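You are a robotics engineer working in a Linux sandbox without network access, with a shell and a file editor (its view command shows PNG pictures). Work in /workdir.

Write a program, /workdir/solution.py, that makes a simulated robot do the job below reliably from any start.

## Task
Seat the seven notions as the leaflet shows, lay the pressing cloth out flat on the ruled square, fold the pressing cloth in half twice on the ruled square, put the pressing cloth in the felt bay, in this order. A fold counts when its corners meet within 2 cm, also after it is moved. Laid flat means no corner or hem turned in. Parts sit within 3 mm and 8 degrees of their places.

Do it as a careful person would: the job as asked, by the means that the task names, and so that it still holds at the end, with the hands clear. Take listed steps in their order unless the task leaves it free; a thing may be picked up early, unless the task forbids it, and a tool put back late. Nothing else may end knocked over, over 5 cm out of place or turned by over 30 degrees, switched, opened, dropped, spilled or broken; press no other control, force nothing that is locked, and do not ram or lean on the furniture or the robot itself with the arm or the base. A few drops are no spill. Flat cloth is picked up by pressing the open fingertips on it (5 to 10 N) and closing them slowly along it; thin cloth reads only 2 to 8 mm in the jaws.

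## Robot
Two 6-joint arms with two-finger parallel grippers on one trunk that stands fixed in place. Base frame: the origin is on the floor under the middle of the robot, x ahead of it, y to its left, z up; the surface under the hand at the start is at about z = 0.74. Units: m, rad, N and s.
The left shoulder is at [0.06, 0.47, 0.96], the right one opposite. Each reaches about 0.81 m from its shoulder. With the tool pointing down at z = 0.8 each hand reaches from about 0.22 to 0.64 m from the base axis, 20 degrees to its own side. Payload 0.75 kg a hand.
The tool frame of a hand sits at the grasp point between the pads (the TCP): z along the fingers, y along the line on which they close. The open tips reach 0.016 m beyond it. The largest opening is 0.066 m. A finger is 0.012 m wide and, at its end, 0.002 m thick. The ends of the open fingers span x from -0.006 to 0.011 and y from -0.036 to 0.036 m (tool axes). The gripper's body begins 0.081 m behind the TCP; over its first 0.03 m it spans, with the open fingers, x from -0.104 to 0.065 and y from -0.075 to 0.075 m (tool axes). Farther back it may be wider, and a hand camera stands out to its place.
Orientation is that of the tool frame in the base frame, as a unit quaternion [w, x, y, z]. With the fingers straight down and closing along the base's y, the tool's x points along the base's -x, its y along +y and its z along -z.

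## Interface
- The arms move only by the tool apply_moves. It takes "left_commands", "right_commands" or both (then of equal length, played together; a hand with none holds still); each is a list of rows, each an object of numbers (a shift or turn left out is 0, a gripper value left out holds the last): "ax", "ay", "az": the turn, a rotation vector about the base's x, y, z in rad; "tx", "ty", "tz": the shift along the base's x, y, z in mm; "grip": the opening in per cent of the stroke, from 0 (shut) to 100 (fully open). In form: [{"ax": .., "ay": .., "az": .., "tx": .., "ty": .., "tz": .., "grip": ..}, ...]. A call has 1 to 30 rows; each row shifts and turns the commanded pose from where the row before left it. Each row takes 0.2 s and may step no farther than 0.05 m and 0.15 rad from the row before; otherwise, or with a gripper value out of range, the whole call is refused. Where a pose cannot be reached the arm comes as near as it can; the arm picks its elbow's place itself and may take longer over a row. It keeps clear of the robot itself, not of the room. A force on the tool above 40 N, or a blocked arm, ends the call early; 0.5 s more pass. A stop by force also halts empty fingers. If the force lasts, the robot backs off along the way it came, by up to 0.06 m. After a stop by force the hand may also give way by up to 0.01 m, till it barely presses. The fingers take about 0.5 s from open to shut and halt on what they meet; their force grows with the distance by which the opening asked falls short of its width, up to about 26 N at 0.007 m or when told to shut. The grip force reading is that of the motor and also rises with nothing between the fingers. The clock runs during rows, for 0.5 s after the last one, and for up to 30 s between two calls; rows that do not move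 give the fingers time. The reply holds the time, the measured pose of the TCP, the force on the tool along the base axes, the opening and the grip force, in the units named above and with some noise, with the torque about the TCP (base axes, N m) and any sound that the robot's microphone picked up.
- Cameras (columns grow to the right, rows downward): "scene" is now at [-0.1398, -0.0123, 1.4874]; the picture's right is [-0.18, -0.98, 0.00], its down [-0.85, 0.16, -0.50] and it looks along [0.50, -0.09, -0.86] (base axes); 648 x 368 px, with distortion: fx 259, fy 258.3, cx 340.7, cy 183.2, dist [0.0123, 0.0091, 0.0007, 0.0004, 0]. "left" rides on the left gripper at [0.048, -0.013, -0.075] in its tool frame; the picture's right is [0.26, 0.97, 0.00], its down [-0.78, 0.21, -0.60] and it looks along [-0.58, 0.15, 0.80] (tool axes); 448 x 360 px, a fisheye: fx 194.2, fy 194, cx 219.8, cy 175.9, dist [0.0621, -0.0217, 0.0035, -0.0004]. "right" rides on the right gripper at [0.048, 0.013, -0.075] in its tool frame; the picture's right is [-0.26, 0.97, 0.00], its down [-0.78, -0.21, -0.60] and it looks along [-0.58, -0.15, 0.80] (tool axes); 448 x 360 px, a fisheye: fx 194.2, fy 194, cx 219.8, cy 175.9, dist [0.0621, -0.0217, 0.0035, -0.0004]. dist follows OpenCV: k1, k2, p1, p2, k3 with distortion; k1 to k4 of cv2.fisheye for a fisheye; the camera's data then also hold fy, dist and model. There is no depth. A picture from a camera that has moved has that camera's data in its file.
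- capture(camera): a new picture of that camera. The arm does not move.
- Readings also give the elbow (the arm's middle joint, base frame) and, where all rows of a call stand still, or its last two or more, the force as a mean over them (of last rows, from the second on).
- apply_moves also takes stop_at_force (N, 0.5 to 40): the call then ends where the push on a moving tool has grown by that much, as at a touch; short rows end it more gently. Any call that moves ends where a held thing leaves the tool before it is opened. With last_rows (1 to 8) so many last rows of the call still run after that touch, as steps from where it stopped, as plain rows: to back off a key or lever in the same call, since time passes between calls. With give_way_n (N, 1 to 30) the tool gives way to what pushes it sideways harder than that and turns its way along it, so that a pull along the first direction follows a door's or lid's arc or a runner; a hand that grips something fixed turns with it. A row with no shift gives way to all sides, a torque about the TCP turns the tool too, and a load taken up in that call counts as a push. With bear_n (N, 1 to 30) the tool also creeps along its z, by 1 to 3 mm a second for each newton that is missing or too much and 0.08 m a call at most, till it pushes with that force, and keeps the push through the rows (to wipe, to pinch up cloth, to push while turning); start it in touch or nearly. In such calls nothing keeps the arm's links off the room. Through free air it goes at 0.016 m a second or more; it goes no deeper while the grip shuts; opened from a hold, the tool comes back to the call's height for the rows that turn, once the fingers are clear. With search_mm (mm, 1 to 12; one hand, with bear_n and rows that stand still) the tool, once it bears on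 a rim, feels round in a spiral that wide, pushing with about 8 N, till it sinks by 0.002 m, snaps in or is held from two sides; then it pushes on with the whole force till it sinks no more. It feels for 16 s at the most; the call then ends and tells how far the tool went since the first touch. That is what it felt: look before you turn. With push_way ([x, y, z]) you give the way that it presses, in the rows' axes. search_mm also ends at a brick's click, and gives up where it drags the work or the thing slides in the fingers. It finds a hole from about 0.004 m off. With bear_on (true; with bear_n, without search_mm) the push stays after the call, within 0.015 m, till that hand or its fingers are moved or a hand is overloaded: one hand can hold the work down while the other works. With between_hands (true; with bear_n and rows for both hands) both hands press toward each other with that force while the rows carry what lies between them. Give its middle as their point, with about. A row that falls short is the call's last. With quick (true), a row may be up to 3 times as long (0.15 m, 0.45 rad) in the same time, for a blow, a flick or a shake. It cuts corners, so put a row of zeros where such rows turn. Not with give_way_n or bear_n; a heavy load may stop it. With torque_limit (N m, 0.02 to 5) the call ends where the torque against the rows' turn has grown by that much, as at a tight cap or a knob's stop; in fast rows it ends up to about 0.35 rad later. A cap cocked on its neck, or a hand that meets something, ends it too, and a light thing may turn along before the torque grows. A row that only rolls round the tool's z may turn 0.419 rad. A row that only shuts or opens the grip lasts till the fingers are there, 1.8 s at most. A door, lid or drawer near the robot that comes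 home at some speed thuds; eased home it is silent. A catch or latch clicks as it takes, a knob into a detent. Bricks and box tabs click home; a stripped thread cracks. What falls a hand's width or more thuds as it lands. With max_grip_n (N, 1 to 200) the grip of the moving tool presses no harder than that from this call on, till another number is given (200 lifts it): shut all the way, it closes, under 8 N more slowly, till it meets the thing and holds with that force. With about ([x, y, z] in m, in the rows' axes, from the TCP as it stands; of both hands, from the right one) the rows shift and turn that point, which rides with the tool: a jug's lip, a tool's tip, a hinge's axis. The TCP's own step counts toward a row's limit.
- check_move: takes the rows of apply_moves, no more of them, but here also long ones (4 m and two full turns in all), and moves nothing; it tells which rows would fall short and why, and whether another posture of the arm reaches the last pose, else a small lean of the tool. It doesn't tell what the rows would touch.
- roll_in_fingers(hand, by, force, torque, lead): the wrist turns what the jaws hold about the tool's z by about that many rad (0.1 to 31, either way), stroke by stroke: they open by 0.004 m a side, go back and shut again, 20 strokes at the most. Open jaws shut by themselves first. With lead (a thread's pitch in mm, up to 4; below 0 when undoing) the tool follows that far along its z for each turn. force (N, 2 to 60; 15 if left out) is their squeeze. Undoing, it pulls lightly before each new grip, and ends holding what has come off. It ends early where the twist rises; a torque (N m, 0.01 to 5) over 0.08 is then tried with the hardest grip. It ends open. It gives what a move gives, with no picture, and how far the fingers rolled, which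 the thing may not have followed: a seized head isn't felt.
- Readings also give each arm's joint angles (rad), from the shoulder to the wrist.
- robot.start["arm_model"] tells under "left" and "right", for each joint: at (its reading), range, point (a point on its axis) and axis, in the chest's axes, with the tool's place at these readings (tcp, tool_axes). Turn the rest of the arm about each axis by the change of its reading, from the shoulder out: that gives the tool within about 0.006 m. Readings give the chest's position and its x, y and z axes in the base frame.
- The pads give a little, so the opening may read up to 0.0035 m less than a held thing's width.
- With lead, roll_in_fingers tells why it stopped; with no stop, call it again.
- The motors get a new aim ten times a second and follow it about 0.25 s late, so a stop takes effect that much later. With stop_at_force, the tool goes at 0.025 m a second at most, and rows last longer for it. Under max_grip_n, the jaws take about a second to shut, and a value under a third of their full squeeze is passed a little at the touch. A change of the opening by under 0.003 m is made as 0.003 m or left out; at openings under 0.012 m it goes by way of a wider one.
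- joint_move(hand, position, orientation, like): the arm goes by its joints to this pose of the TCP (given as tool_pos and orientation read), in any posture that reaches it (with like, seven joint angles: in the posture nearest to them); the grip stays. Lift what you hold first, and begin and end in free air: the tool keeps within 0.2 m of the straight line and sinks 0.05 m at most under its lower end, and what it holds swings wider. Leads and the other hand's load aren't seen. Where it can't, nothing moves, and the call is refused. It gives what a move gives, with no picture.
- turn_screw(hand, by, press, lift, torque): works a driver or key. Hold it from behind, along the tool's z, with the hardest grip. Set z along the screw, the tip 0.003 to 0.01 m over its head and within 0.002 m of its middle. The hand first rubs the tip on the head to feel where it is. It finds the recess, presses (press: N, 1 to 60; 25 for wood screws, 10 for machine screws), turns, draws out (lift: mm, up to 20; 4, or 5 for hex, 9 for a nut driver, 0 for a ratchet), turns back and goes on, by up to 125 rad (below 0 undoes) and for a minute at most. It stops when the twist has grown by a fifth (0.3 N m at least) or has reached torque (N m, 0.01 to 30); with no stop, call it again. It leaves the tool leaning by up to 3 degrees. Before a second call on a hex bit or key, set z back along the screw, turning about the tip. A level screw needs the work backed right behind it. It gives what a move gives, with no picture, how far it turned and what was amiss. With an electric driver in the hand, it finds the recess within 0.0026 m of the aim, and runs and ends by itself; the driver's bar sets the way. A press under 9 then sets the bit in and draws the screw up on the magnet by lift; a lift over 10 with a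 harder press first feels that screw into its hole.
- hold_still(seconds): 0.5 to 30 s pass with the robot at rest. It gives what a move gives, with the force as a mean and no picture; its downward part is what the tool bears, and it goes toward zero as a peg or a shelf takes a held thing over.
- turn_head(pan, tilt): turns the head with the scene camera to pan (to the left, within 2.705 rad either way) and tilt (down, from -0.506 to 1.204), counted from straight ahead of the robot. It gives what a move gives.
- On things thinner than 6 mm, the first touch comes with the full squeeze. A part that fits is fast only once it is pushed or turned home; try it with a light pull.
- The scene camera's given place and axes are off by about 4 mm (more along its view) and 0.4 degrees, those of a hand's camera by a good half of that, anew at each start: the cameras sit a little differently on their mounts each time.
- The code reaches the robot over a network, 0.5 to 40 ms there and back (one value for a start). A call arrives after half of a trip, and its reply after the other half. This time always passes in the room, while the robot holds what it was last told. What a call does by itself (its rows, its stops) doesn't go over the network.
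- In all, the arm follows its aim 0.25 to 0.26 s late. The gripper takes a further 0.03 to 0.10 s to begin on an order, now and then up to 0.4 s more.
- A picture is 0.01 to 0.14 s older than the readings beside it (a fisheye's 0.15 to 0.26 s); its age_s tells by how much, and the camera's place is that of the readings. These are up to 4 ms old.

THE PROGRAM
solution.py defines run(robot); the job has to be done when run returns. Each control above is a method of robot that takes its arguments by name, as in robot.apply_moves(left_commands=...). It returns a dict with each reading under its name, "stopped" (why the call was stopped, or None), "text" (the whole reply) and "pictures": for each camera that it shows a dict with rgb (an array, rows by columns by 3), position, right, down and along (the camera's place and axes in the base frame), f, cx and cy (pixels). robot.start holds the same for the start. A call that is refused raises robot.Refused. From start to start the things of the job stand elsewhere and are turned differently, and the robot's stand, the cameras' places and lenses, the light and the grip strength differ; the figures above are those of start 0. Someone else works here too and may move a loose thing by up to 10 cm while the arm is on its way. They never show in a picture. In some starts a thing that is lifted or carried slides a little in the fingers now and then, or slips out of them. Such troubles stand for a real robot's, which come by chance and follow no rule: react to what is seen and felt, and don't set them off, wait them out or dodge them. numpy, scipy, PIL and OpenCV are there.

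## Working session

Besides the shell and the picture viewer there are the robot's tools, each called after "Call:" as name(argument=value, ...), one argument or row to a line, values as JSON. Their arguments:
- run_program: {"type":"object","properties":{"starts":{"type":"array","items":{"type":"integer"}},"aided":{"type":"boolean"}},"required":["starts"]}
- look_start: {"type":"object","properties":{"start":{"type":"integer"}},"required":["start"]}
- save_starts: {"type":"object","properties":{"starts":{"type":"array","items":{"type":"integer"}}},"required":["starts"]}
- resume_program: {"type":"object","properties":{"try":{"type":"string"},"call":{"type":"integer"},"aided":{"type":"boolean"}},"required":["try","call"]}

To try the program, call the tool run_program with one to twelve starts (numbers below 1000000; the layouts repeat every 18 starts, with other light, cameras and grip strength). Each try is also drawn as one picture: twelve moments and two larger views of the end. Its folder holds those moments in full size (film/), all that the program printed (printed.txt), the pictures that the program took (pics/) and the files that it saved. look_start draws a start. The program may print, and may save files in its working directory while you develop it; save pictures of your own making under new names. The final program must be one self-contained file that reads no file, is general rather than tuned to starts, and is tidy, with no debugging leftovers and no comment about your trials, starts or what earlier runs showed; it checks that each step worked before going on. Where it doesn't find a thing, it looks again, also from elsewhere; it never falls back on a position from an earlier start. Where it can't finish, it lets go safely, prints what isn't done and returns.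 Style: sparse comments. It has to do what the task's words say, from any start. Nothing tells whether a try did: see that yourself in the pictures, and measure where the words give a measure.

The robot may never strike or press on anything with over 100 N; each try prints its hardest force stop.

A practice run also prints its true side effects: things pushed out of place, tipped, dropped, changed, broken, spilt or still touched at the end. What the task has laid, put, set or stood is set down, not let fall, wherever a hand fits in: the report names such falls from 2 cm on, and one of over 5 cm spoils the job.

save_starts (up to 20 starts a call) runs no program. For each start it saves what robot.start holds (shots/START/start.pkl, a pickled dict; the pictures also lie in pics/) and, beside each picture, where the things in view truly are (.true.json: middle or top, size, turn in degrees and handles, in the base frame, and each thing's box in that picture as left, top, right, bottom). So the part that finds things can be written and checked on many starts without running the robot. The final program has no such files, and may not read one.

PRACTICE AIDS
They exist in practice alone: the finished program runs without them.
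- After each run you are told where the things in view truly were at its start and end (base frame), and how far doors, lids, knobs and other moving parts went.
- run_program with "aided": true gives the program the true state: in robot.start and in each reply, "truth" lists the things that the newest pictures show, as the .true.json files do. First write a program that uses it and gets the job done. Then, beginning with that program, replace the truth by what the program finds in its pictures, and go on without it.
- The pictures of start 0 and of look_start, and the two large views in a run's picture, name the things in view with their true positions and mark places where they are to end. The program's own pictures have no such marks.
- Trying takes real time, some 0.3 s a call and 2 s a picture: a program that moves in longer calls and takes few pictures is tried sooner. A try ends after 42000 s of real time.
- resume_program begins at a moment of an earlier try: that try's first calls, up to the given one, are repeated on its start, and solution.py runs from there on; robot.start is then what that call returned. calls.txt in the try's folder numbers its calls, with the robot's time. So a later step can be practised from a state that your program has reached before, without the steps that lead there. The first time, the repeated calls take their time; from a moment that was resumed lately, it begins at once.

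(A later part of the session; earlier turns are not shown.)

Call:
resume_program(
  try="140_start11",
  call=611,
  aided=true,
)

```text
start 11: the program ran to its end; ended at 1359 s after 245 calls; force stops 0; side effects: none; picture: runs/162_start11/film.png
truly, at the start (base frame, m): blue cotton reel middle [0.467, 0.17, 0.764], turned -87.0 degrees; red cotton reel middle [0.444, 0.344, 0.764], turned 172.0 degrees; black cotton reel middle [0.424, 0.225, 0.764], turned -81.0 degrees; tailors thimble middle [0.491, 0.253, 0.755], turned -68.0 degrees; round tape measure middle [0.346, 0.37, 0.755], turned 33.0 degrees; little pincushion middle [0.398, 0.175, 0.763], turned 92.0 degrees; chalk pen middle [0.521, 0.198, 0.772], turned 148.0 degrees; pressing cloth middle [0.62, 0.341, 0.756], its own corners [[0.573, 0.446, 0.741], [0.56, 0.3, 0.74], [0.678, 0.287, 0.741], [0.689, 0.436, 0.741]], 30% lying open; ruled square top [0.5, -0.08, 0.74], turned -90.0 degrees; felt bay top [0.575, -0.415, 0.748], turned -90.0 degrees; pink notions tray middle [0.412, 0.264, 0.746], turned -87.0 degrees
truly, at the end (base frame, m): blue cotton reel middle [0.418, -0.325, 0.768], turned -159.0 degrees; red cotton reel middle [0.417, -0.385, 0.768], turned 36.0 degrees; black cotton reel middle [0.418, -0.445, 0.768], turned -145.0 degrees; tailors thimble middle [0.417, -0.506, 0.759], turned 178.0 degrees; round tape measure middle [0.359, -0.335, 0.759], turned -92.0 degrees; little pincushion middle [0.358, -0.42, 0.767], turned 28.0 degrees; chalk pen middle [0.358, -0.5, 0.78], turned 57.0 degrees; pressing cloth middle [0.498, -0.029, 0.742], its own corners [[0.649, -0.114, 0.746], [0.646, -0.109, 0.741], [0.367, -0.084, 0.749], [0.356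, -0.09, 0.741]], 51% lying open; ruled square top [0.5, -0.08, 0.74], turned -90.0 degrees; felt bay top [0.571, -0.415, 0.748], turned -90.0 degrees; wooden fitting tray middle [0.506, -0.415, 0.758], turned -90.0 degrees; pink notions tray middle [0.412, 0.264, 0.746], turned -87.0 degrees
[] moved [ 1  1 18 16.] w [1.9, 1.9] over [[-25, -17, 14], [-15, -8, 8]]
[] moved [ 6  5 17 21.] w [1.9, 2.2] over [[-22, -14, 13], [-9, -7, 7]]
[] moved [ 2  1 14 17.] w [1.9, 2.8] over [[-22, -17, 8], [-1, -11, 9]]
[] moved [-2 -2  5 13.] w [2.5, 2.2] over [[-26, -20, 11], [-5, -12, 10]]
[] moved [-1 -1  7 12.] w [2.2, 2.2] over [[-23, -19, 12], [2, -13, 10]]
245 end [[149,-34,6],[146,-29,1],[-133,-4,9],[-144,-10,1]] top 16 w [15.5, 0.0] gap [7, 14]
```

```bash
cd /workdir && python3 hw2.py 161,162 0.045 5 240
```

```text
(no output)
```

View /workdir/view/a.png

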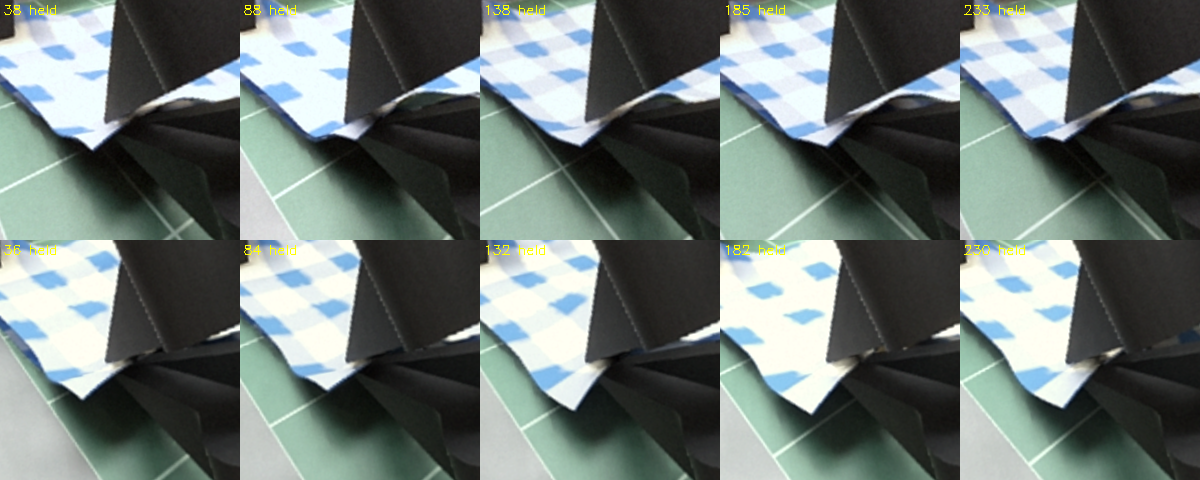

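```bash
cd /workdir; ls; wc -l src/*.py; cat p.sh; cat build.py
```

```text
all.sh
bak_src_087
bak_src_109
bak_src_143
both.sh
build.py
cm.py
common.py
cs.py
cu.py
dev.py
devhook.py
e.py
e1.py
e10.py
e11.py
e12.py
e13.py
e14.py
e15.py
e16.py
e17.py
e18.py
e19.py
e2.py
e20.py
e21.py
e22.py
e23.py
e24.py
e25.py
e26.py
e27.py
e28.py
e29.py
e3.py
e30.py
e31.py
e32.py
e33.py
e34.py
e35.py
e36.py
e37.py
e38.py
e39.py
e4.py
e40.py
e41.py
e42.py
e43.py
e44.py
e45.py
e46.py
e47.py
e48.py
e49.py
e5.py
e50.py
e51.py
e52.py
e53.py
e54.py
e55.py
e56.py
e57.py
e58.py
e59.py
e6.py
e60.py
e61.py
e62.py
e63.py
e64.py
e65.py
e66.py
e67.py
e68.py
e7.py
e70.py
e71.py
e72.py
e73.py
e74.py
e75.py
e76.py
e8.py
e9.py
ep.py
fs.py
geo.py
hf.py
hv.py
hw.py
hw2.py
hz.py
kin.py
last.py
matfit.py
mont.py
nv.py
old
p.sh
pics
plot.py
pnp0.pkl
pnp5.pkl
runs
sh.py
sheet.py
shots
solution.py
src
start0
t1.py
t_arch.py
t_cloth.py
t_det.py
t_det2.py
t_det3.py
t_finger.py
t_flip.py
t_hand.py
t_hold.py
t_hold2.py
t_lim.py
t_pin.py
t_pink.py
t_prof.py
t_prof2.py
t_prof3.py
t_roll.py
t_spot.py
t_spot2.py
t_tab.py
t_tab2.py
t_thim.py
t_thim2.py
t_tray.py
t_tray2.py
t_tray3.py
t_z.py
tilt.py
tv.py
v2.sh
v3.sh
v4.sh
view
x.sh
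zc.py
zs.py
   270 src/a_geometry.py
   294 src/b_robot.py
   144 src/c_mat.py
   205 src/d_cloth_sight.py
   126 src/e_tray_sight.py
   144 src/f_notion_sight.py
   393 src/f_notions.py
   394 src/g_cloth.py
   297 src/h_fold.py
    69 src/i_job.py
  2336 total
#!/bin/bash
# p.sh eN.py RUN 'params'
cd /workdir; (echo "$3"; cat $1) > ep.py; ./x.sh ep.py $2
import sys, glob, pickle
src="\n\n".join(open(f).read() for f in sorted(glob.glob('/workdir/src/*.py')))
if len(sys.argv)>1:
    src+="\n\n"+open('/workdir/devhook.py').read()+"\n\n"
    if len(sys.argv)>2:
        A=[pickle.load(open(f,'rb'))[1] for r in sys.argv[2].split(',') for f in glob.glob(f'/workdir/runs/{r}*/log.pkl')]
        src+="STATE="+repr(A[0][max(A[0])])+"\nSTATES_AT="+repr({s['clock']:s for S in A for s in S.values() if 'clock' in s})+"\n"
    src+=open(sys.argv[1]).read()
open('/workdir/solution.py','w').write(src)
compile(src,'solution','exec')
```

```bash
cd /workdir; cat src/h_fold.py src/i_job.py
```

```text
TWO_LAYERS = 0.0005
FOUR_LAYERS = 0.003


def apart(poses, width=0.0):
    a, b = poses.values()
    return min(clearance(a, width, hand_solids(b)), clearance(b, width, hand_solids(a)))


def lengthwise(corners):
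    return unit(corners[2].p + corners[3].p - corners[0].p - corners[1].p)


class Crease:
    """Pinches up both ends of the middle line, lets the halves hang together and lays them down trailing."""

    WIDTH = 0.042
    DROP = 0.138

    def __init__(self, rig, left, right):
        self.rig = rig
        self.along = unit(at_height(right - left, 0))
        self.ahead = np.cross(UP, self.along)
        self.ends = {rig.left: at_height(left, TABLE), rig.right: at_height(right, TABLE)}
        self.finish = (rig.mat([max(0.285 - rig.mat.p[0], -0.125), 0, 0]) - (left + right) / 2) @ self.ahead
        self.start = (rig.mat([0.155, 0, 0]) - (left + right) / 2) @ self.ahead
        for least in np.arange(0.1, 0.7, 0.03):
            self.poses = {arm: self.astride(arm, least) for arm in rig.arms}
            if apart(self.poses, OPENING) > 0.02:
                break

    def astride(self, arm, least):
        inward = arm.side * self.along
        poses = [touching(self.ends[arm] + 0.016 * inward, bearing(inward), lean) for lean in np.arange(least, 0.72, 0.03)]
        return next((pose for pose in poses if arm.reaches(pose, REACH)), poses[-1])

    def at(self, x, z, back=0.0):
        poses = {}
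        for arm, pose in self.poses.items():
            tip = pose([0, 0, TIP]) + self.ahead * x + UP * z - arm.side * self.along * 0.002
            yaw, lean = yaw_and_lean(pose.R)
            for more in np.arange(0, 0.5, 0.02):
                R = tool_axes(yaw, lean + (more * heading(arm.outward(tip)) + back * self.ahead)[:2])
                poses[arm] = Pose(tip - R @ [0, 0, TIP], R)
                if arm.reaches(poses[arm]):
                    break
        return poses

    def carry(self, *stations):
        poses = [self.at(*station) for station in stations]
        return self.rig.move({arm: [station[arm] for station in poses] for arm in self.poses}, 0.012)

    def take(self):
        gather(self.rig, self.poses, self.WIDTH, 8.0)
        return self.carry((0, 0.03)) and all(map(holds_cloth, self.poses))

    def lay(self):
        rig, drop = self.rig, self.DROP
        if not self.carry((0, drop + 0.02), (self.start, drop + 0.025, 0.38)):
            return False
        rig.pause(1.0)
        path = [(0.0, drop + 0.007), (0.4, drop - 0.011), (0.55, drop - 0.027), (0.71, 0.6 * drop), (0.86, 0.33 * drop),
                (0.96, 0.018), (1.0, 0.012)]
        done = self.carry(*[(self.start + (self.finish - self.start) * t, z, np.interp(t, [0.5, 1], [0.38, 0.2])) for t, z in path])
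        rig.let_go(rig.arms, 0.03, 5)
        rig.move({arm: [arm.pose.shifted(UP * z - self.ahead * 0.012) for z in (0.04, 0.1)] for arm in rig.arms}, 0.015)
        return done


def first_fold(rig, whole):
    corners = whole.sheet()
    crease = Crease(rig, (corners[0].p + corners[3].p) / 2, (corners[1].p + corners[2].p) / 2)
    hover(rig, crease.poses)
    ends = []
    for arm, guess in crease.ends.items():
        close, inward = close_map(rig, arm), arm.side * crease.along
        cloth = close if close.view.sure and close.hem_near(guess, inward) is not None else whole
        hem = cloth.hem_near(guess, inward)
        if hem is None:
            return False
        ends.append(cloth.band_edge(hem, inward, whole.blue_side(crease.ahead)))
    crease = Crease(rig, *ends)
    return crease.take() and crease.lay()


def turn_strip(rig, cloth):
    """Turns the once folded cloth a quarter turn under two fingertips, so that its fold lies on the left."""
    corners = cloth.sheet()
    goal = rig.mat([max(0.412 - rig.mat.p[0], -0.015), 0.04 + rig.cloth_y, 0])
    centre = at_height(np.mean([corner.p for corner in corners], 0), TABLE)
    angle = wrap(bearing(rig.mat.R[:, 0]) - bearing(corners[0].p + corners[3].p - corners[1].p - corners[2].p))
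    paths = {}
    for arm, corner, middle in zip(rig.arms, corners, (0.6, 0.2)):
        spot = at_height(corner.p + np.array([0.04, 0.035]) @ corner.hems[::-arm.side], TABLE)
        paths[arm] = [fingertip(arm, centre + (goal - centre) * min(1, 1.6 * t)
                                + turn(UP * angle * t) @ (spot - centre) * (1 + 0.02 * min(1, 4 * t)),
                                arm.outward(spot) + angle * (t - middle)) for t in np.linspace(0, 1, 28)]
    return draw_along(rig, paths)


def pinch_edge(rig, spots, bite, shut, lean, load, thickness):
    """Closes on hems from outside while the finger on the cloth stays put, which keeps the layers together.

    spots gives each hand its point on the hem, the direction into the cloth and its yaw. The hand tilts by the
    thickness of the layers, so that the outer finger skims the mat, and less if that finger sticks.
    """
    def at(arm, width):
        p, inward, yaw = spots[arm]
        p = at_height(p, TABLE + thickness / 2) + inward * (bite + 0.004 * (1 - width / OPENING) - width / 2)
        tilt = turn(np.cross(inward, UP) * thickness / max(width, 0.02))
        return Pose(p - tilt @ p, tilt) * touching(p, yaw, lean)

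    poses = {arm: at(arm, OPENING) for arm in spots}
    hover(rig, poses)
    for arm in spots:
        look_on_mat(rig, arm)
    if not press(rig, poses, dict.fromkeys(spots, OPENING), load):
        return False
    for _ in range(4):
        width = max(arm.width for arm in spots)
        widths = np.linspace(width, shut, int(abs(width - shut) / 0.004) + 2)[1:]
        if rig.play({arm: [at(arm, width) for width in widths] for arm in spots}, dict.fromkeys(spots, widths), load, stop_at_force=20):
            return True
        thickness -= 0.001
    return False


def look_down(rig, p, ahead, height=0.001):
    """The cloth round p as the right camera shows it from above."""
    rig.make_way(rig.right)
    spot = at_height(p, TABLE + 0.06) - ahead * np.clip(p[0] - 0.46, 0, 0.06)
    hover(rig, {rig.right: fingertip(rig.right, spot, bearing(ahead))})
    return close_map(rig, rig.right, height)


def loose_corner(rig, p, inward, height=0.001):
    """Where the corners on the strip's right side lie, seen from close by; inward runs along the strip."""
    ahead = inward * np.sign(inward @ rig.mat.R[:, 0])
    cloth, left = look_down(rig, p, ahead, height), np.cross(UP, ahead)
    for way, along in ((left, 0.025 * inward), (inward, 0.016 * left)):
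        hem = cloth.hem_near(p + along, way, 0.011)
        p = p if hem is None else hem - along
    return at_height(p, TABLE)


class Page:
    """Takes the near end of the strip from both sides, with a finger under it, and turns it onto the far end."""

    LEANS = {"left": 1.0, "right": 1.08}
    SHUT_LEAN = 0.82
    FROM_END = 0.016
    ENTRY = [(0.003, 0.003), (0.009, 0.003), (0.009, 0.008), (0.018, 0.0035)]
    ARCH = 0.024

    def __init__(self, rig, ahead):
        self.rig, self.ahead = rig, ahead
        self.inward = {arm: arm.side * np.cross(ahead, UP) for arm in rig.arms}

    def leaning(self, arm, tip, lean, width=0.0, page=0.0, swing=0.0):
        """The pose with the lower fingertip at tip, rolled over by the angle page and swung ahead."""
        R = turn(UP * arm.side * swing) @ tool_axes(bearing(self.ahead) + arm.side * page, lean * self.inward[arm][:2])
        return Pose(tip + R[:, 1] * np.sign(R[2, 1]) * width / 2 - R @ [0, 0, TIP], R)

    def raise_end(self, near):
        """Arches the end, which then stays clear of the mat."""
        rig = self.rig
        spots = {arm: (near[arm] + 0.014 * way, self.ahead, bearing(way)) for arm, way in self.inward.items()}
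        pinch_edge(rig, spots, 0.057, self.ARCH, 0.55, 4.0, TWO_LAYERS)
        rig.move({arm: arm.pose.shifted(UP * 0.004) for arm in rig.arms}, 0.004)
        rig.let_go(rig.arms, self.ARCH + 0.02, 2)
        lift(rig, *rig.arms)

    def take(self, near):
        rig, near = self.rig, {arm: p + 0.014 * self.ahead for arm, p in near.items()}

        def at(depth, z, width=OPENING):
            return {arm: self.leaning(arm, near[arm] + self.FROM_END * self.ahead + depth * way + UP * z,
                                      np.interp(width, [0.01, OPENING], [self.SHUT_LEAN, self.LEANS[arm.name]]), width)
                    for arm, way in self.inward.items()}

        hover(rig, at(-0.02, 0))
        for arm, way in self.inward.items():
            tip = close_map(rig, arm).outermost(near[arm], unit(2 * self.ahead + way), 0.04)
            if tip is None:
                return False
            near[arm] = at_height(tip - 0.003 * way, TABLE)
        rig.move(at(-0.016, 0.009), 0.02)
        rig.settle(at(-0.01, 0.0035), 0.001)
        for depth, z in self.ENTRY:
            rig.move(at(depth, z), 0.003)
        rig.settle(at(depth, z), 0.003)
        widths = np.linspace(OPENING, 0, 15)[1:]
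        poses = [at(depth, z + (OPENING - width) * 0.1, width) for width in widths]
        rig.play({arm: [pose[arm] for pose in poses] for arm in rig.arms}, dict.fromkeys(rig.arms, widths))
        rig.grip(dict.fromkeys(rig.arms, 0.0))
        return all(map(holds_cloth, rig.arms))

    def landing(self, before, near, far):
        """Draws the strip taut, which tells where it is held, and gives the points at which the fingertips must land."""
        rig, ahead = self.rig, self.ahead
        pulled, ends = {}, {}
        for arm, way in self.inward.items():
            tip = at_height(tip_of(arm), TABLE + 0.009)
            pulled[arm] = self.leaning(arm, tip - ahead * min((tip - near[arm]) @ ahead - 0.008, tip[0] - 0.27), self.SHUT_LEAN)
        rig.move(pulled, 0.004)
        rig.pause()
        after = ClothMap(rig.scene(), rig.mat, free=rig.free)
        for arm, way in self.inward.items():
            tip, shift = at_height(tip_of(arm), TABLE), after.shift_since(before, far[arm] + 0.03 * (way - ahead))
            hem = after.hem_near(tip + 0.06 * ahead - 0.015 * way, way)
            depth = 0.015 if hem is None else np.clip((tip - hem) @ way - 0.004, 0.01, 0.02)
            overhang = np.clip(CLOTH - 0.002 - (far[arm] + shift - tip) @ ahead, 0.008, 0.035)
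            ends[arm] = far[arm] + shift + depth * way - ahead * (overhang - 0.004)
        return ends

    def arc(self, arm, end, swing, roll):
        start, pages = at_height(tip_of(arm), TABLE) + 0.002 * self.inward[arm], np.linspace(0, np.pi, 50)[1:]
        return [self.leaning(arm, start + (end - start) * t + UP * (0.012 * (1 - t) + 0.088 * np.sin(page)),
                             self.SHUT_LEAN + 0.13 * t + 0.3 * np.sin(page), 0, roll * page / np.pi, swing * t ** 2)
                for page, t in zip(pages, (1 - np.cos(pages)) / 2)]

    def turn_onto(self, ends):
        rig, paths, releases = self.rig, {}, {}
        widths = np.linspace(0, 0.016, 4)[1:]
        excess = length(ends[rig.left] - ends[rig.right]) - length(tip_of(rig.left) - tip_of(rig.right)) + 0.004
        for arm, share, height in zip(rig.arms, (0.85, 0.15), (0.018, 0.013)):
            end = ends[arm] + share * max(excess, 0) * self.inward[arm] + UP * height
            swing = next((swing for swing in np.arange(0, 0.8, 0.05)
                          if arm.reaches(self.leaning(arm, end, 0.95, 0, np.pi, swing), REACH)), 0.8)
            q = arm.q
            for pose in self.arc(arm, end, swing, np.pi)[::4]:
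                q = arm.solve(pose, q)
            roll = np.pi - max(0, abs(q[-1]) + 0.12 - arm.limits[-1, 1])
            paths[arm] = self.arc(arm, end, swing, roll)
            releases[arm] = [self.leaning(arm, end, 0.95, width, roll, swing) for width in widths]
        done = rig.play(paths) and all(map(holds_cloth, rig.arms))
        rig.settle({arm: path[-1] for arm, path in paths.items()}, 0.002, 2)
        rig.play(releases, dict.fromkeys(rig.arms, widths))
        rig.let_go(rig.arms, widths[-1], 1)
        rig.move({arm: [path[-1].shifted(shift) for shift in (0.03 * back + UP * 0.003, 0.04 * back + UP * 0.08)]
                  for arm, path in releases.items() for back in [-unit(at_height(arm.pose.R[:, 2], 0))]}, 0.008)
        rig.play({arm: [arm.true(arm.q * [1, 1, 1, 1, 1, 1 - t]) for t in np.linspace(0, 0.8, 18)] for arm in rig.arms})
        return done


def second_fold(rig, cloth):
    corners = cloth.sheet()
    ahead = lengthwise(corners)
    page = Page(rig, ahead)
    far = {rig.left: at_height(corners[3].p, TABLE), rig.right: loose_corner(rig, corners[2].p, -ahead)}
    near = {rig.left: at_height(corners[0].p, TABLE), rig.right: loose_corner(rig, corners[1].p, ahead)}
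    page.raise_end(near)
    return page.take(near) and page.turn_onto(page.landing(cloth, near, far))


def draw_taut(rig, cloth):
    """Holds the folded cloth down at its closed corner and strokes the layers toward the loose one."""
    def at(arm, p):
        R = tool_axes(0.0, [0.15, -0.55 * arm.side])
        return Pose(at_height(p, TABLE + 0.004) - R @ [0, 0, TIP], R)

    closed, loose = (corner.p for corner in cloth.sheet()[::2])
    way, done = unit(loose - closed), True
    starts = {rig.left: at(rig.left, closed + 0.03 * way), rig.right: at(rig.right, loose - 0.06 * way)}
    hover(rig, starts, 0.0)
    for arm, load in zip(rig.arms, (7.0, 2.0)):
        done = done and press(rig, {arm: starts[arm]}, {arm: 0.0}, load)
    if done:
        rig.play({rig.right: [at(rig.right, loose - d * way) for d in np.arange(0.056, 0.018, -0.004)]}, loads=2.0)
    lift(rig, *rig.arms)


def take_folded(rig, cloth):
    """Pinches up all four layers of the loose side, near their corners."""
    arm, corners = rig.right, cloth.sheet()
    ahead = unit(corners[2].p - corners[1].p)
    inward = np.cross(UP, ahead)
    hem = look_down(rig, corners[1].p + 0.09 * ahead, ahead).hem_near(corners[1].p + 0.095 * ahead, inward)
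    if hem is None:
        return False
    pinch_edge(rig, {arm: (hem, inward, bearing(ahead))}, 0.061, 0.0, 0.25, 8.0, FOUR_LAYERS)
    rig.grip({arm: 0.0})
    route = [arm.pose.shifted(UP * 0.03), arm.pose.shifted(UP * 0.19 + 0.02 * inward - 0.03 * ahead)]
    return 0.004 < arm.width < 0.012 and rig.move({arm: route}, 0.012) and arm.width > 0.004


def lay_in_bay(rig):
    def at(y, z):
        R = tool_axes(bearing(rig.tray.R[:, 0]), [0.1, 0])
        return Pose(rig.tray(BAY + [0.03, y, z]) - R @ [0, 0, TIP], R)

    arm = rig.right
    rig.move({arm: [at(0.1, 0.2), at(0.1, 0.15)]}, 0.018)
    rig.pause(1.0)
    rig.move({arm: [at(0.1 - 0.128 * t, z) for t, z in ((0.3, 0.118), (0.5, 0.098), (0.7, 0.065), (0.88, 0.03), (1, 0.008))]}, 0.01)
    rig.let_go([arm], 0.045, 5)
    lift(rig, arm, by=0.08)
WHOLE, STRIP, TURNED_STRIP, QUARTER = (1, 1), (1, 0.5), (0.5, 1), (0.5, 0.5)


def lies_as(cloth, shape):
    """Whether the cloth is a rectangle with these parts of its width across and along the ruled square."""
    corners = cloth.sheet()
    return (corners is not None and 0.88 < cloth.area / (np.prod(shape) * CLOTH ** 2) < 1.1
            and np.abs(sides_of(corners) - CLOTH * np.array(shape * 2)).max() < 0.028)


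def reshape(rig, cloth, step, before, after):
    """The cloth once the step has given it its new shape; None if it has lost the old one instead."""
    for _ in range(3):
        if cloth is None or not lies_as(cloth, before):
            break
        if not step(rig, cloth):
            put_down(rig)
        cloth = survey(rig)
        if lies_as(cloth, after):
            return cloth
    return None


def spread_and_fold(rig, whim):
    cloth = smooth(rig) if hang_and_lay(rig, whim) else None
    cloth = reshape(rig, cloth, first_fold, WHOLE, STRIP)
    cloth = reshape(rig, cloth, turn_strip, STRIP, TURNED_STRIP)
    return reshape(rig, cloth, second_fold, TURNED_STRIP, QUARTER)


def stow(rig, cloth, notions):
    for _ in range(3):
        if cloth.sheet() is None:
            break
        draw_taut(rig, cloth)
        find_tray(rig, notions)
        cloth = survey(rig)
        if not lies_as(cloth, QUARTER):
            continue
        if take_folded(rig, cloth):
            lay_in_bay(rig)
            find_tray(rig, notions)
            checks = find_checks(survey(rig).view, rig.mat)
            return checks is not None and (np.abs(rig.tray.local(checks) - BAY)[:, :2] < BAY_SIZE / 2).all()
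        put_down(rig)
        cloth = survey(rig)
    return False


def run(robot):
    rig, left_to_do = Rig(robot), "seating the notions, folding the cloth and stowing it"
    try:
        rig.park(*rig.arms)
        calibrate_scene(rig)
        for arm in rig.arms[::-1]:
            rig.make_way(arm)
            calibrate_arm(rig, arm)
        notions = seat_notions(rig)
        left_to_do = "folding the cloth and stowing it"
        make_room(rig, notions)
        for attempt in range(12):
            cloth = spread_and_fold(rig, min(0.4 * attempt, 1.2))
            if cloth is not None and stow(rig, cloth, notions):
                return
        raise Failed("no attempt left the cloth folded in the bay")
    except (Failed, robot.Refused) as trouble:
        put_down(rig)
        rig.park(*rig.arms)
        print(f"Not done: {left_to_do} ({trouble}).")
```

```bash
cd /workdir; cat src/g_cloth.py
```

```text
INSET = 0.022
HALF_HOLD = 0.125
CHANCE = np.random.default_rng(0)


def surroundings(rig):
    leaflet = rig.mat * Pose([MAT[0] / 2, 0, 0], turn([0, 0.35, 0]))
    return [PLATFORM, Solid(leaflet, [0, -0.24, 0], [0.05, 0.26, 0.29])] + rig.fixtures


def touching(p, yaw, lean):
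    """The pose in which both fingertips touch the level of p, on either side of it."""
    R = tool_axes(yaw, lean * heading(yaw)[:2])
    return Pose(p - R @ [0.001, 0, TIP] + UP * 0.005 * abs(np.sin(lean)), R)


def pinch_pose(arm, p, ridge, width, solids, stray=0.45):
    """The easiest pose that pinches up a ridge through p, with its cost; None if there is none."""
    ridge = arm.outward(p) + wrap(ridge - arm.outward(p), np.pi)
    options = sorted(((lean ** 2 + 3 * off ** 2 + 0.1 * (ridge + off - arm.outward(p)) ** 2, ridge + off, lean)
                      for off in np.linspace(-stray, stray, 7) for lean in np.radians(np.arange(-19, 39, 3.8))))
    for cost, yaw, lean in options:
        pose = touching(p, yaw, lean)
        if arm.reaches(pose) and clearance(pose, width, solids) > 0.005:
            pose.cost = cost
            return pose
    return None


def corner_pose(arm, corner, solids):
    return pinch_pose(arm, at_height(corner.p + INSET * corner.inward, TABLE), bearing(corner.inward), 0.05, solids)


def holds_cloth(arm):
    return 0.0007 < arm.width < 0.012


def press(rig, poses, widths, load=6.5):
    above = {arm: pose.shifted(UP * 0.008) for arm, pose in poses.items()}
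    rig.move({arm: [pose.shifted(UP * 0.03), pose] for arm, pose in above.items()}, 0.02, widths)
    rig.settle(above, 0.0015, 4)
    return rig.play({arm: [pose.shifted(UP * z) for z in (0.005, 0.002, 0, 0, 0)] for arm, pose in poses.items()},
                    loads=np.array([0, 0, 0, 0.5, 1]) * load)


def gather(rig, poses, width, load=6.5, pace=0.006):
    """Shuts the fingers along the cloth under pressure, which a stopped call takes off."""
    press(rig, poses, dict.fromkeys(poses, width), load)
    for _ in range(6):
        if rig.grip(dict.fromkeys(poses, 0.0), int(max(arm.width for arm in poses) / pace) + 1):
            return
        rig.play({arm: [arm.pose.shifted(UP * (pose.p[2] - arm.pose.p[2]))] * 2 for arm, pose in poses.items()}, loads=load)


def pinch(rig, poses, width, by=0.02):
    gather(rig, poses, width)
    rig.move({arm: arm.pose.shifted(UP * by) for arm in poses}, 0.008)
    return all(holds_cloth(arm) for arm in poses)


def survey(rig):
    rig.park(*rig.arms)
    rig.pause()
    return ClothMap(rig.scene(), rig.mat, free=rig.free)


def close_map(rig, arm, height=0.001):
    return ClothMap(look_on_mat(rig, arm), rig.mat, 0.001, height, rig.free)


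def hover(rig, poses, width=OPENING):
    """Takes the hands to where their cameras have these poses' fingertips in clear view."""
    routes = {}
    for arm, pose in poses.items():
        spot = pose.shifted(UP * 0.075)
        routes[arm] = [arm.pose.shifted(UP * np.clip(0.86 - arm.pose.p[2], 0, 0.2)), spot.shifted(UP * 0.05), spot]
    rig.move(routes, 0.035, dict.fromkeys(poses, width))


def corner_near(rig, arm, p, within=0.03):
    corners = close_map(rig, arm).corners(p, within)
    return corners[0] if corners else None


def fingertip(arm, p, yaw=None):
    """The pose in which the shut fingers end at p."""
    lean = arm.lean_to_reach(p + UP * TIP) - np.clip((0.26 - p[0]) / 0.04, 0, 1) * np.array([0.25, 0])
    R = tool_axes(arm.outward(p) if yaw is None else yaw, lean)
    return Pose(p - R @ [0.001, 0, TIP] + UP * 0.005 * np.sin(length(lean)), R)


def can_touch(arm, p):
    return length(arm.lean_to_reach(p + UP * TIP)) < 0.6 and p[0] > 0.21


def put_finger(rig, arm, p, load=6.0):
    pose = fingertip(arm, p)
    rig.go(arm, [arm.pose.shifted(UP * np.clip(0.84 - arm.pose.p[2], 0, 0.2)), pose.shifted(UP * 0.08),
                 pose.shifted(UP * 0.03)], width=0.0, within=0.003)
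    return rig.play({arm: [pose.shifted(UP * z) for z in (0.022, 0.012, 0.005, 0.001, 0, 0)]},
                    loads=np.array([0, 0, 0, 0, 0.5, 1]) * load)


def stroke(rig, arm, route, load=6.0, step=0.012):
    points = np.concatenate([np.linspace(a, b, int(length(b - a) / step) + 2)[1:] for a, b in zip(route, route[1:])])
    poses = [fingertip(arm, p) for p in itertools.takewhile(lambda p: can_touch(arm, p), points)]
    return bool(poses) and rig.play({arm: poses}, loads=load)


def lift(rig, *arms, by=0.05):
    rig.move({arm: arm.pose.shifted(UP * by) for arm in arms}, 0.02)


def release_cloth(rig, arms, away=np.zeros(3)):
    """Lets go and lifts the hands, shutting them to feel whether cloth has clung to a finger."""
    for width in (0.034, 0.05, OPENING):
        rig.let_go(arms, width)
        rig.move({arm: [arm.pose.shifted(away + UP * 0.025), arm.pose.shifted(2 * away + UP * 0.06)] for arm in arms}, 0.015)
        rig.grip(dict.fromkeys(arms, 0.0))
        arms = [arm for arm in arms if holds_cloth(arm)]
        if not arms:
            return
        rig.move({arm: arm.pose.shifted(-2 * away - UP * 0.055) for arm in arms}, 0.015)


def put_down(rig):
    """Lowers whatever cloth the hands hold and lets go of it."""
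    arms = [arm for arm in rig.arms if arm.width < 0.014]
    low = {arm: arm.pose.shifted(UP * (TABLE + 0.025 - tip_of(arm)[2])) for arm in arms if holds_cloth(arm)}
    low = {arm: pose for arm, pose in low.items() if pose.p[2] < arm.pose.p[2] and pose(hand_points(0))[:, 2].min() > TABLE + 0.015}
    if low:
        rig.move(low, 0.015)
    if arms:
        release_cloth(rig, arms)


def slide(rig, route):
    """Draws the cloth along under a fingertip, with the arm that gets farthest and pulls rather than pushes."""
    def ease(arm):
        points = np.linspace(route[0], route[-1], 12)
        reached = len(list(itertools.takewhile(lambda p: can_touch(arm, p), points)))
        return reached - length(arm.lean_to_reach(route[-1] + UP * TIP))

    arm = max(rig.arms, key=ease)
    if can_touch(arm, route[0]):
        rig.make_way(arm)
        if put_finger(rig, arm, route[0]):
            stroke(rig, arm, route)
        lift(rig, arm)


def shift_cloth(rig, local, shift):
    """Slides the cloth, known by points on it in the mat's frame, by its leading side."""
    across = np.abs((local - local.mean(0)) @ [shift[1], -shift[0]]) / length(shift)
    depth = local @ unit(shift)
    lane = across < max(0.03, across.min() + 0.01)
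    start = local[lane & (depth > depth[lane].max() - 0.025)].mean(0) - 0.008 * unit(shift)
    end = np.clip(start + shift, [-0.17, 2 * rig.cloth_y - 0.17], [0.16, 0.2])
    gate = [[0.09, 0.15]] if start[1] > 0.22 else []
    slide(rig, [rig.mat([x, y, 0]) for x, y in [start] + gate + [end]])


def shift_corner(rig, corner, shift):
    """Slides a corner by the point nearest to it that a fingertip reaches."""
    spots = [at_height(corner.p + depth * corner.inward, TABLE) for depth in np.arange(0.04, 0.14, 0.01)]
    start = next((p for p in spots if any(can_touch(arm, p) for arm in rig.arms)), spots[-1])
    slide(rig, [start, start + shift])


def shake_out(rig, spots):
    """Pinches the cloth up at the first of these spots that a hand gets to and lays it trailing on the ruled square."""
    for spot, arm in itertools.product(spots, rig.arms[::-1]):
        pose = pinch_pose(arm, spot, 0.0, 0.04, surroundings(rig), 1.5)
        if pose is not None:
            hover(rig, {arm: pose})
            look_on_mat(rig, arm)
            if pinch(rig, {arm: pose}, 0.04):
                route = [cloth_place(rig)([0, arm.side * y, z]) for y, z in ((-0.1, 0.36), (-0.04, 0.25), (0.13, 0.02))]
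                rig.move({arm: [arm.over(p) for p in [spot + UP * 0.36] + route]}, 0.018)
            release_cloth(rig, [arm])
            return
    raise Failed("the cloth lies where the fingers do not get to it")


def bring_onto_mat(rig, middle, within):
    for _ in range(8):
        cloth = survey(rig)
        checks = find_checks(cloth.view, rig.mat)
        if checks is not None and rig.tray.local(checks.mean(0))[1] < 0.125:
            spots = sorted(checks, key=lambda p: length(p - rig.tray(BAY)))
            shake_out(rig, [at_height(p, rig.tray.p[2]) for p in spots[::20]])
        elif checks is not None:
            local = rig.mat.local(checks)[:, :2]
            shift = np.add(middle, [0, rig.cloth_y]) - (local.min(0) + local.max(0)) / 2
            if length(shift) < within:
                return cloth
            shift_cloth(rig, local, shift * (1 + 0.015 / length(shift)))
    raise Failed("the cloth could not be brought onto the ruled square")


def held_at(rig, x, z, inward, half):
    """Both hands with a hem, x ahead of the middle of the ruled square and z above it.

    inward is the angle from the x axis at which the diagonals run into the cloth from the held corners.
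    """
    poses = {}
    for arm in rig.arms:
        p = rig.mat([x, rig.cloth_y + arm.side * half, z])
        lean = arm.lean_to_reach(p + UP * 0.01, REACH + 0.005)
        lean = lean if length(lean) > 0.25 else 0.25 * heading(arm.outward(p))[:2]
        yaw = arm.outward(p) + np.clip(wrap(arm.twist - arm.side * inward - arm.outward(p)), -1.6, 1.6)
        R = tool_axes(yaw, lean)
        poses[arm] = Pose(p - R @ [0, 0, TIP - 0.004], R)
    return poses


def carry_hem(rig, stations, step=0.018):
    stations = [held_at(rig, *station) for station in stations]
    return rig.move({arm: [station[arm] for station in stations] for arm in rig.arms}, step)


def choose_pair(rig, cloth, whim):
    """Two points of the outline for the left and right hand, and the shift that brings both within reach.

    Neighbouring corners come first; whim adds chance, so that a choice that did not help is not made for ever.
    """
    solids, options = surroundings(rig), []
    room = max(0.0, rig.mat.local(cloth.plan.points[cloth.mask])[:, 0].min(initial=0) + 0.21)
    shifts = sorted((shift for shift in lattice(*[np.arange(-3, 4) * 0.03] * 2, [0]) if shift[0] >= -room), key=length)
    for pair in itertools.permutations(cloth.corners()[:6], 2):
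        a, b = pair
        span = length(a.p - b.p)
        if span < 0.06 or a.p[1] < b.p[1] - 0.04:
            continue
        doubt = a.misfit + b.misfit + (0 if a.next_to(b) and span < CLOTH + 0.015 else 0.7 + 6 * abs(span - 0.27))
        for shift in shifts:
            moved = [Corner(corner.p + shift, corner.hems) for corner in pair]
            if length(shift) and any((np.abs(rig.mat.local(c.p)[:2]) > MAT / 2 - 0.02).any() for c in moved):
                continue
            poses = [corner_pose(arm, corner, solids) for arm, corner in zip(rig.arms, moved)]
            if None not in poses:
                options.append((doubt + poses[0].cost + poses[1].cost + 6 * length(shift) + whim * CHANCE.random(), a, b, shift))
                break
    return min(options, key=lambda option: option[0])[1:] if options else None


def take_corner(rig, arm, corner, solids):
    for _ in range(4):
        pose = corner_pose(arm, corner, solids) or arm.over(at_height(corner.p, TABLE + TIP))
        hover(rig, {arm: pose})
        seen = corner_near(rig, arm, corner.p, 0.09)
        if seen is None:
            return False
        moved, corner = length(seen.p - corner.p), seen
        pose = corner_pose(arm, corner, solids)
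        if moved > 0.035:
            continue
        if pose is None:
            return False
        if pinch(rig, {arm: pose}, 0.05):
            arm.twist = yaw_and_lean(pose.R)[0] - bearing(corner.inward)
            return True
    return False


def take_two_corners(rig, a, b):
    """Takes the corners one after the other; the first is lifted aside to make room for the other hand."""
    orders = []
    for (first, own), (second, other) in itertools.permutations(zip(rig.arms, (a, b))):
        aside = other.p + 0.235 * unit(unit(own.p - other.p) + [0, 1.2 * first.side, 0])
        if length(a.p - b.p) > 0.235 and a.p[1] - b.p[1] > 0.19:
            aside = own.p
        orders.append((length(aside - rig.mat.p), first, own, aside, second, other))
    _, first, own, aside, second, other = min(orders, key=lambda order: order[0])
    if not take_corner(rig, first, own, surroundings(rig)):
        return False
    if aside is not own.p:
        yaw = yaw_and_lean(first.pose.R)[0]
        rig.move({first: [first.over(p + UP * 0.06, yaw) for p in (own.p, aside)]}, 0.015)
    return take_corner(rig, second, other, surroundings(rig) + hand_solids(first.pose)) and holds_cloth(first)


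def cloth_place(rig):
    """Where the spread cloth is to lie: on the ruled square, with its corners in reach."""
    return rig.mat * flat_pose(max(0.412 - rig.mat.p[0], -0.008), rig.cloth_y, 0, 0)


def draw_along(rig, paths):
    """Presses shut fingertips on the cloth and takes it along these paths."""
    starts = {arm: path[0] for arm, path in paths.items()}
    if any(length(arm.pose.p - start.p) > 0.06 for arm, start in starts.items()):
        hover(rig, starts, 0.0)
    done = press(rig, starts, dict.fromkeys(starts, 0.0)) and rig.play(paths, loads=6.0)
    lift(rig, *paths)
    return done


def lay_out(rig, way):
    """Lets the cloth hang from both hands and lays it down trailing, away from the robot if way is 1."""
    inward = np.pi / 2 + way * np.pi / 4
    start = max(0.21 - rig.mat.p[0], -0.24) if way > 0 else -0.16
    end = way * rig.mat.local(cloth_place(rig).p)[0] + 0.132
    x = np.clip(rig.mat.local((rig.left.pose.p + rig.right.pose.p) / 2)[0], -0.1, 0.05)
    if not carry_hem(rig, [(x, 0.12, inward, 0.12)]):
        return False
    half = length(tip_of(rig.left) - tip_of(rig.right)) / 2
    if half < 0.108:
        carry_hem(rig, [(x, 0.12, inward, max(2 * half - 0.12, 0.05))])
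    else:
        half = HALF_HOLD
    if not carry_hem(rig, [(x, 0.315, inward, half), (way * start, 0.31, inward, half)]):
        return False
    rig.pause(1.0)
    path = [(0, 0.285), (0.07, 0.245), (0.14, 0.175), (0.2, 0.1), (0.245, 0.045), (0.28, 0.018), (end - start, 0.01)]
    return carry_hem(rig, [(way * (start + x), z, inward, half) for x, z in path], 0.014) and half == HALF_HOLD


def spread_pinches(rig, way):
    """Lets go of the laid cloth and draws the two pinched corners apart."""
    ahead, left = way * rig.mat.R[:, 0], rig.mat.R[:, 1]
    spots = {arm: at_height(tip_of(arm), TABLE) - 0.012 * ahead for arm in rig.arms}
    release_cloth(rig, rig.arms, 0.01 * ahead)
    paths = {arm: [fingertip(arm, spot + t * 0.016 * arm.side * left) for t in np.linspace(0, 1, 7)] for arm, spot in spots.items()}
    rig.move({arm: path[0].shifted(UP * 0.045) for arm, path in paths.items()})
    draw_along(rig, paths)


def close_look(rig, arm, corner):
    """The corner as the hand's camera shows it from above."""
    hover(rig, {arm: fingertip(arm, corner.p + 0.01 * corner.inward)})
    return close_map(rig, arm).square_corner(corner) or corner


def sweep_out(rig, arm, corner, pin):
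    """Brushes a corner that is turned over outward, while the other hand holds the cloth down."""
    other = rig.right if arm is rig.left else rig.left
    put_finger(rig, other, pin)
    start, end = (corner.p + depth * corner.inward + UP * 0.0035 for depth in (2 * corner.short + 0.025, 0.012))
    pose = fingertip(arm, start)
    rig.go(arm, [pose.shifted(UP * 0.06), pose.shifted(UP * 0.02), pose], 0.02, width=0.013, within=0.001)
    stroke(rig, arm, [start, end], 0, 0.005)
    rig.play({arm: [fingertip(arm, at_height(end, TABLE))] * 4}, loads=np.array([2, 5, 6, 6]))
    lift(rig, arm, other)
    rig.park(other)


def sides_of(corners):
    """The lengths of the near, right, far and left side."""
    return np.array([length(a.p - b.p) for a, b in zip(corners, corners[1:] + corners[:1])])


def smooth(rig):
    """The spread cloth once no corner is turned in; None if brushing does not get it flat."""
    swept = np.zeros(4)
    while True:
        cloth = survey(rig)
        corners = cloth.sheet()
        if corners is None or cloth.area < 0.8 * CLOTH ** 2:
            return None
        for i in np.argsort([-corner.short for corner in corners]):
            arm, corner = rig.left if i in (0, 3) else rig.right, corners[i]
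            if corner.short > 0.008:
                rig.make_way(arm)
                corner = close_look(rig, arm, corner)
            if corner.short > (0.007, 0.011, 0.013)[int(swept[i])]:
                break
        else:
            return cloth if cloth.area > 0.9 * CLOTH ** 2 and cloth.dent(corners) < 0.014 else None
        if swept[i] == 2:
            return None
        swept[i] += 1
        sweep_out(rig, arm, corner, (corners[3 - i].p + corners[i ^ 1].p * 2 + corners[i ^ 2].p * 3) / 6)


def hang_and_lay(rig, whim):
    cloth = bring_onto_mat(rig, [np.interp(rig.mat.p[0], [0.45, 0.5], [-0.025, -0.045]), -0.02], 0.025)
    for _ in range(3):
        pair = choose_pair(rig, cloth, whim)
        if pair is None:
            shake_out(rig, [at_height(p, TABLE) for p in [c.p + INSET * c.inward for c in cloth.corners()] + list(cloth.rim[::40])])
            return False
        a, b, shift = pair
        if not length(shift):
            break
        for arm, corner in zip(rig.arms, (a, b)):
            if corner_pose(arm, corner, surroundings(rig)) is None:
                shift_corner(rig, corner, shift * 1.3)
        cloth = survey(rig)
    way = 1 if np.cross(b.p - a.p, a.inward + b.inward)[2] < 0 else -1
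    if not (take_two_corners(rig, a, b) and lay_out(rig, way)):
        put_down(rig)
        return False
    spread_pinches(rig, way)
    return True
```

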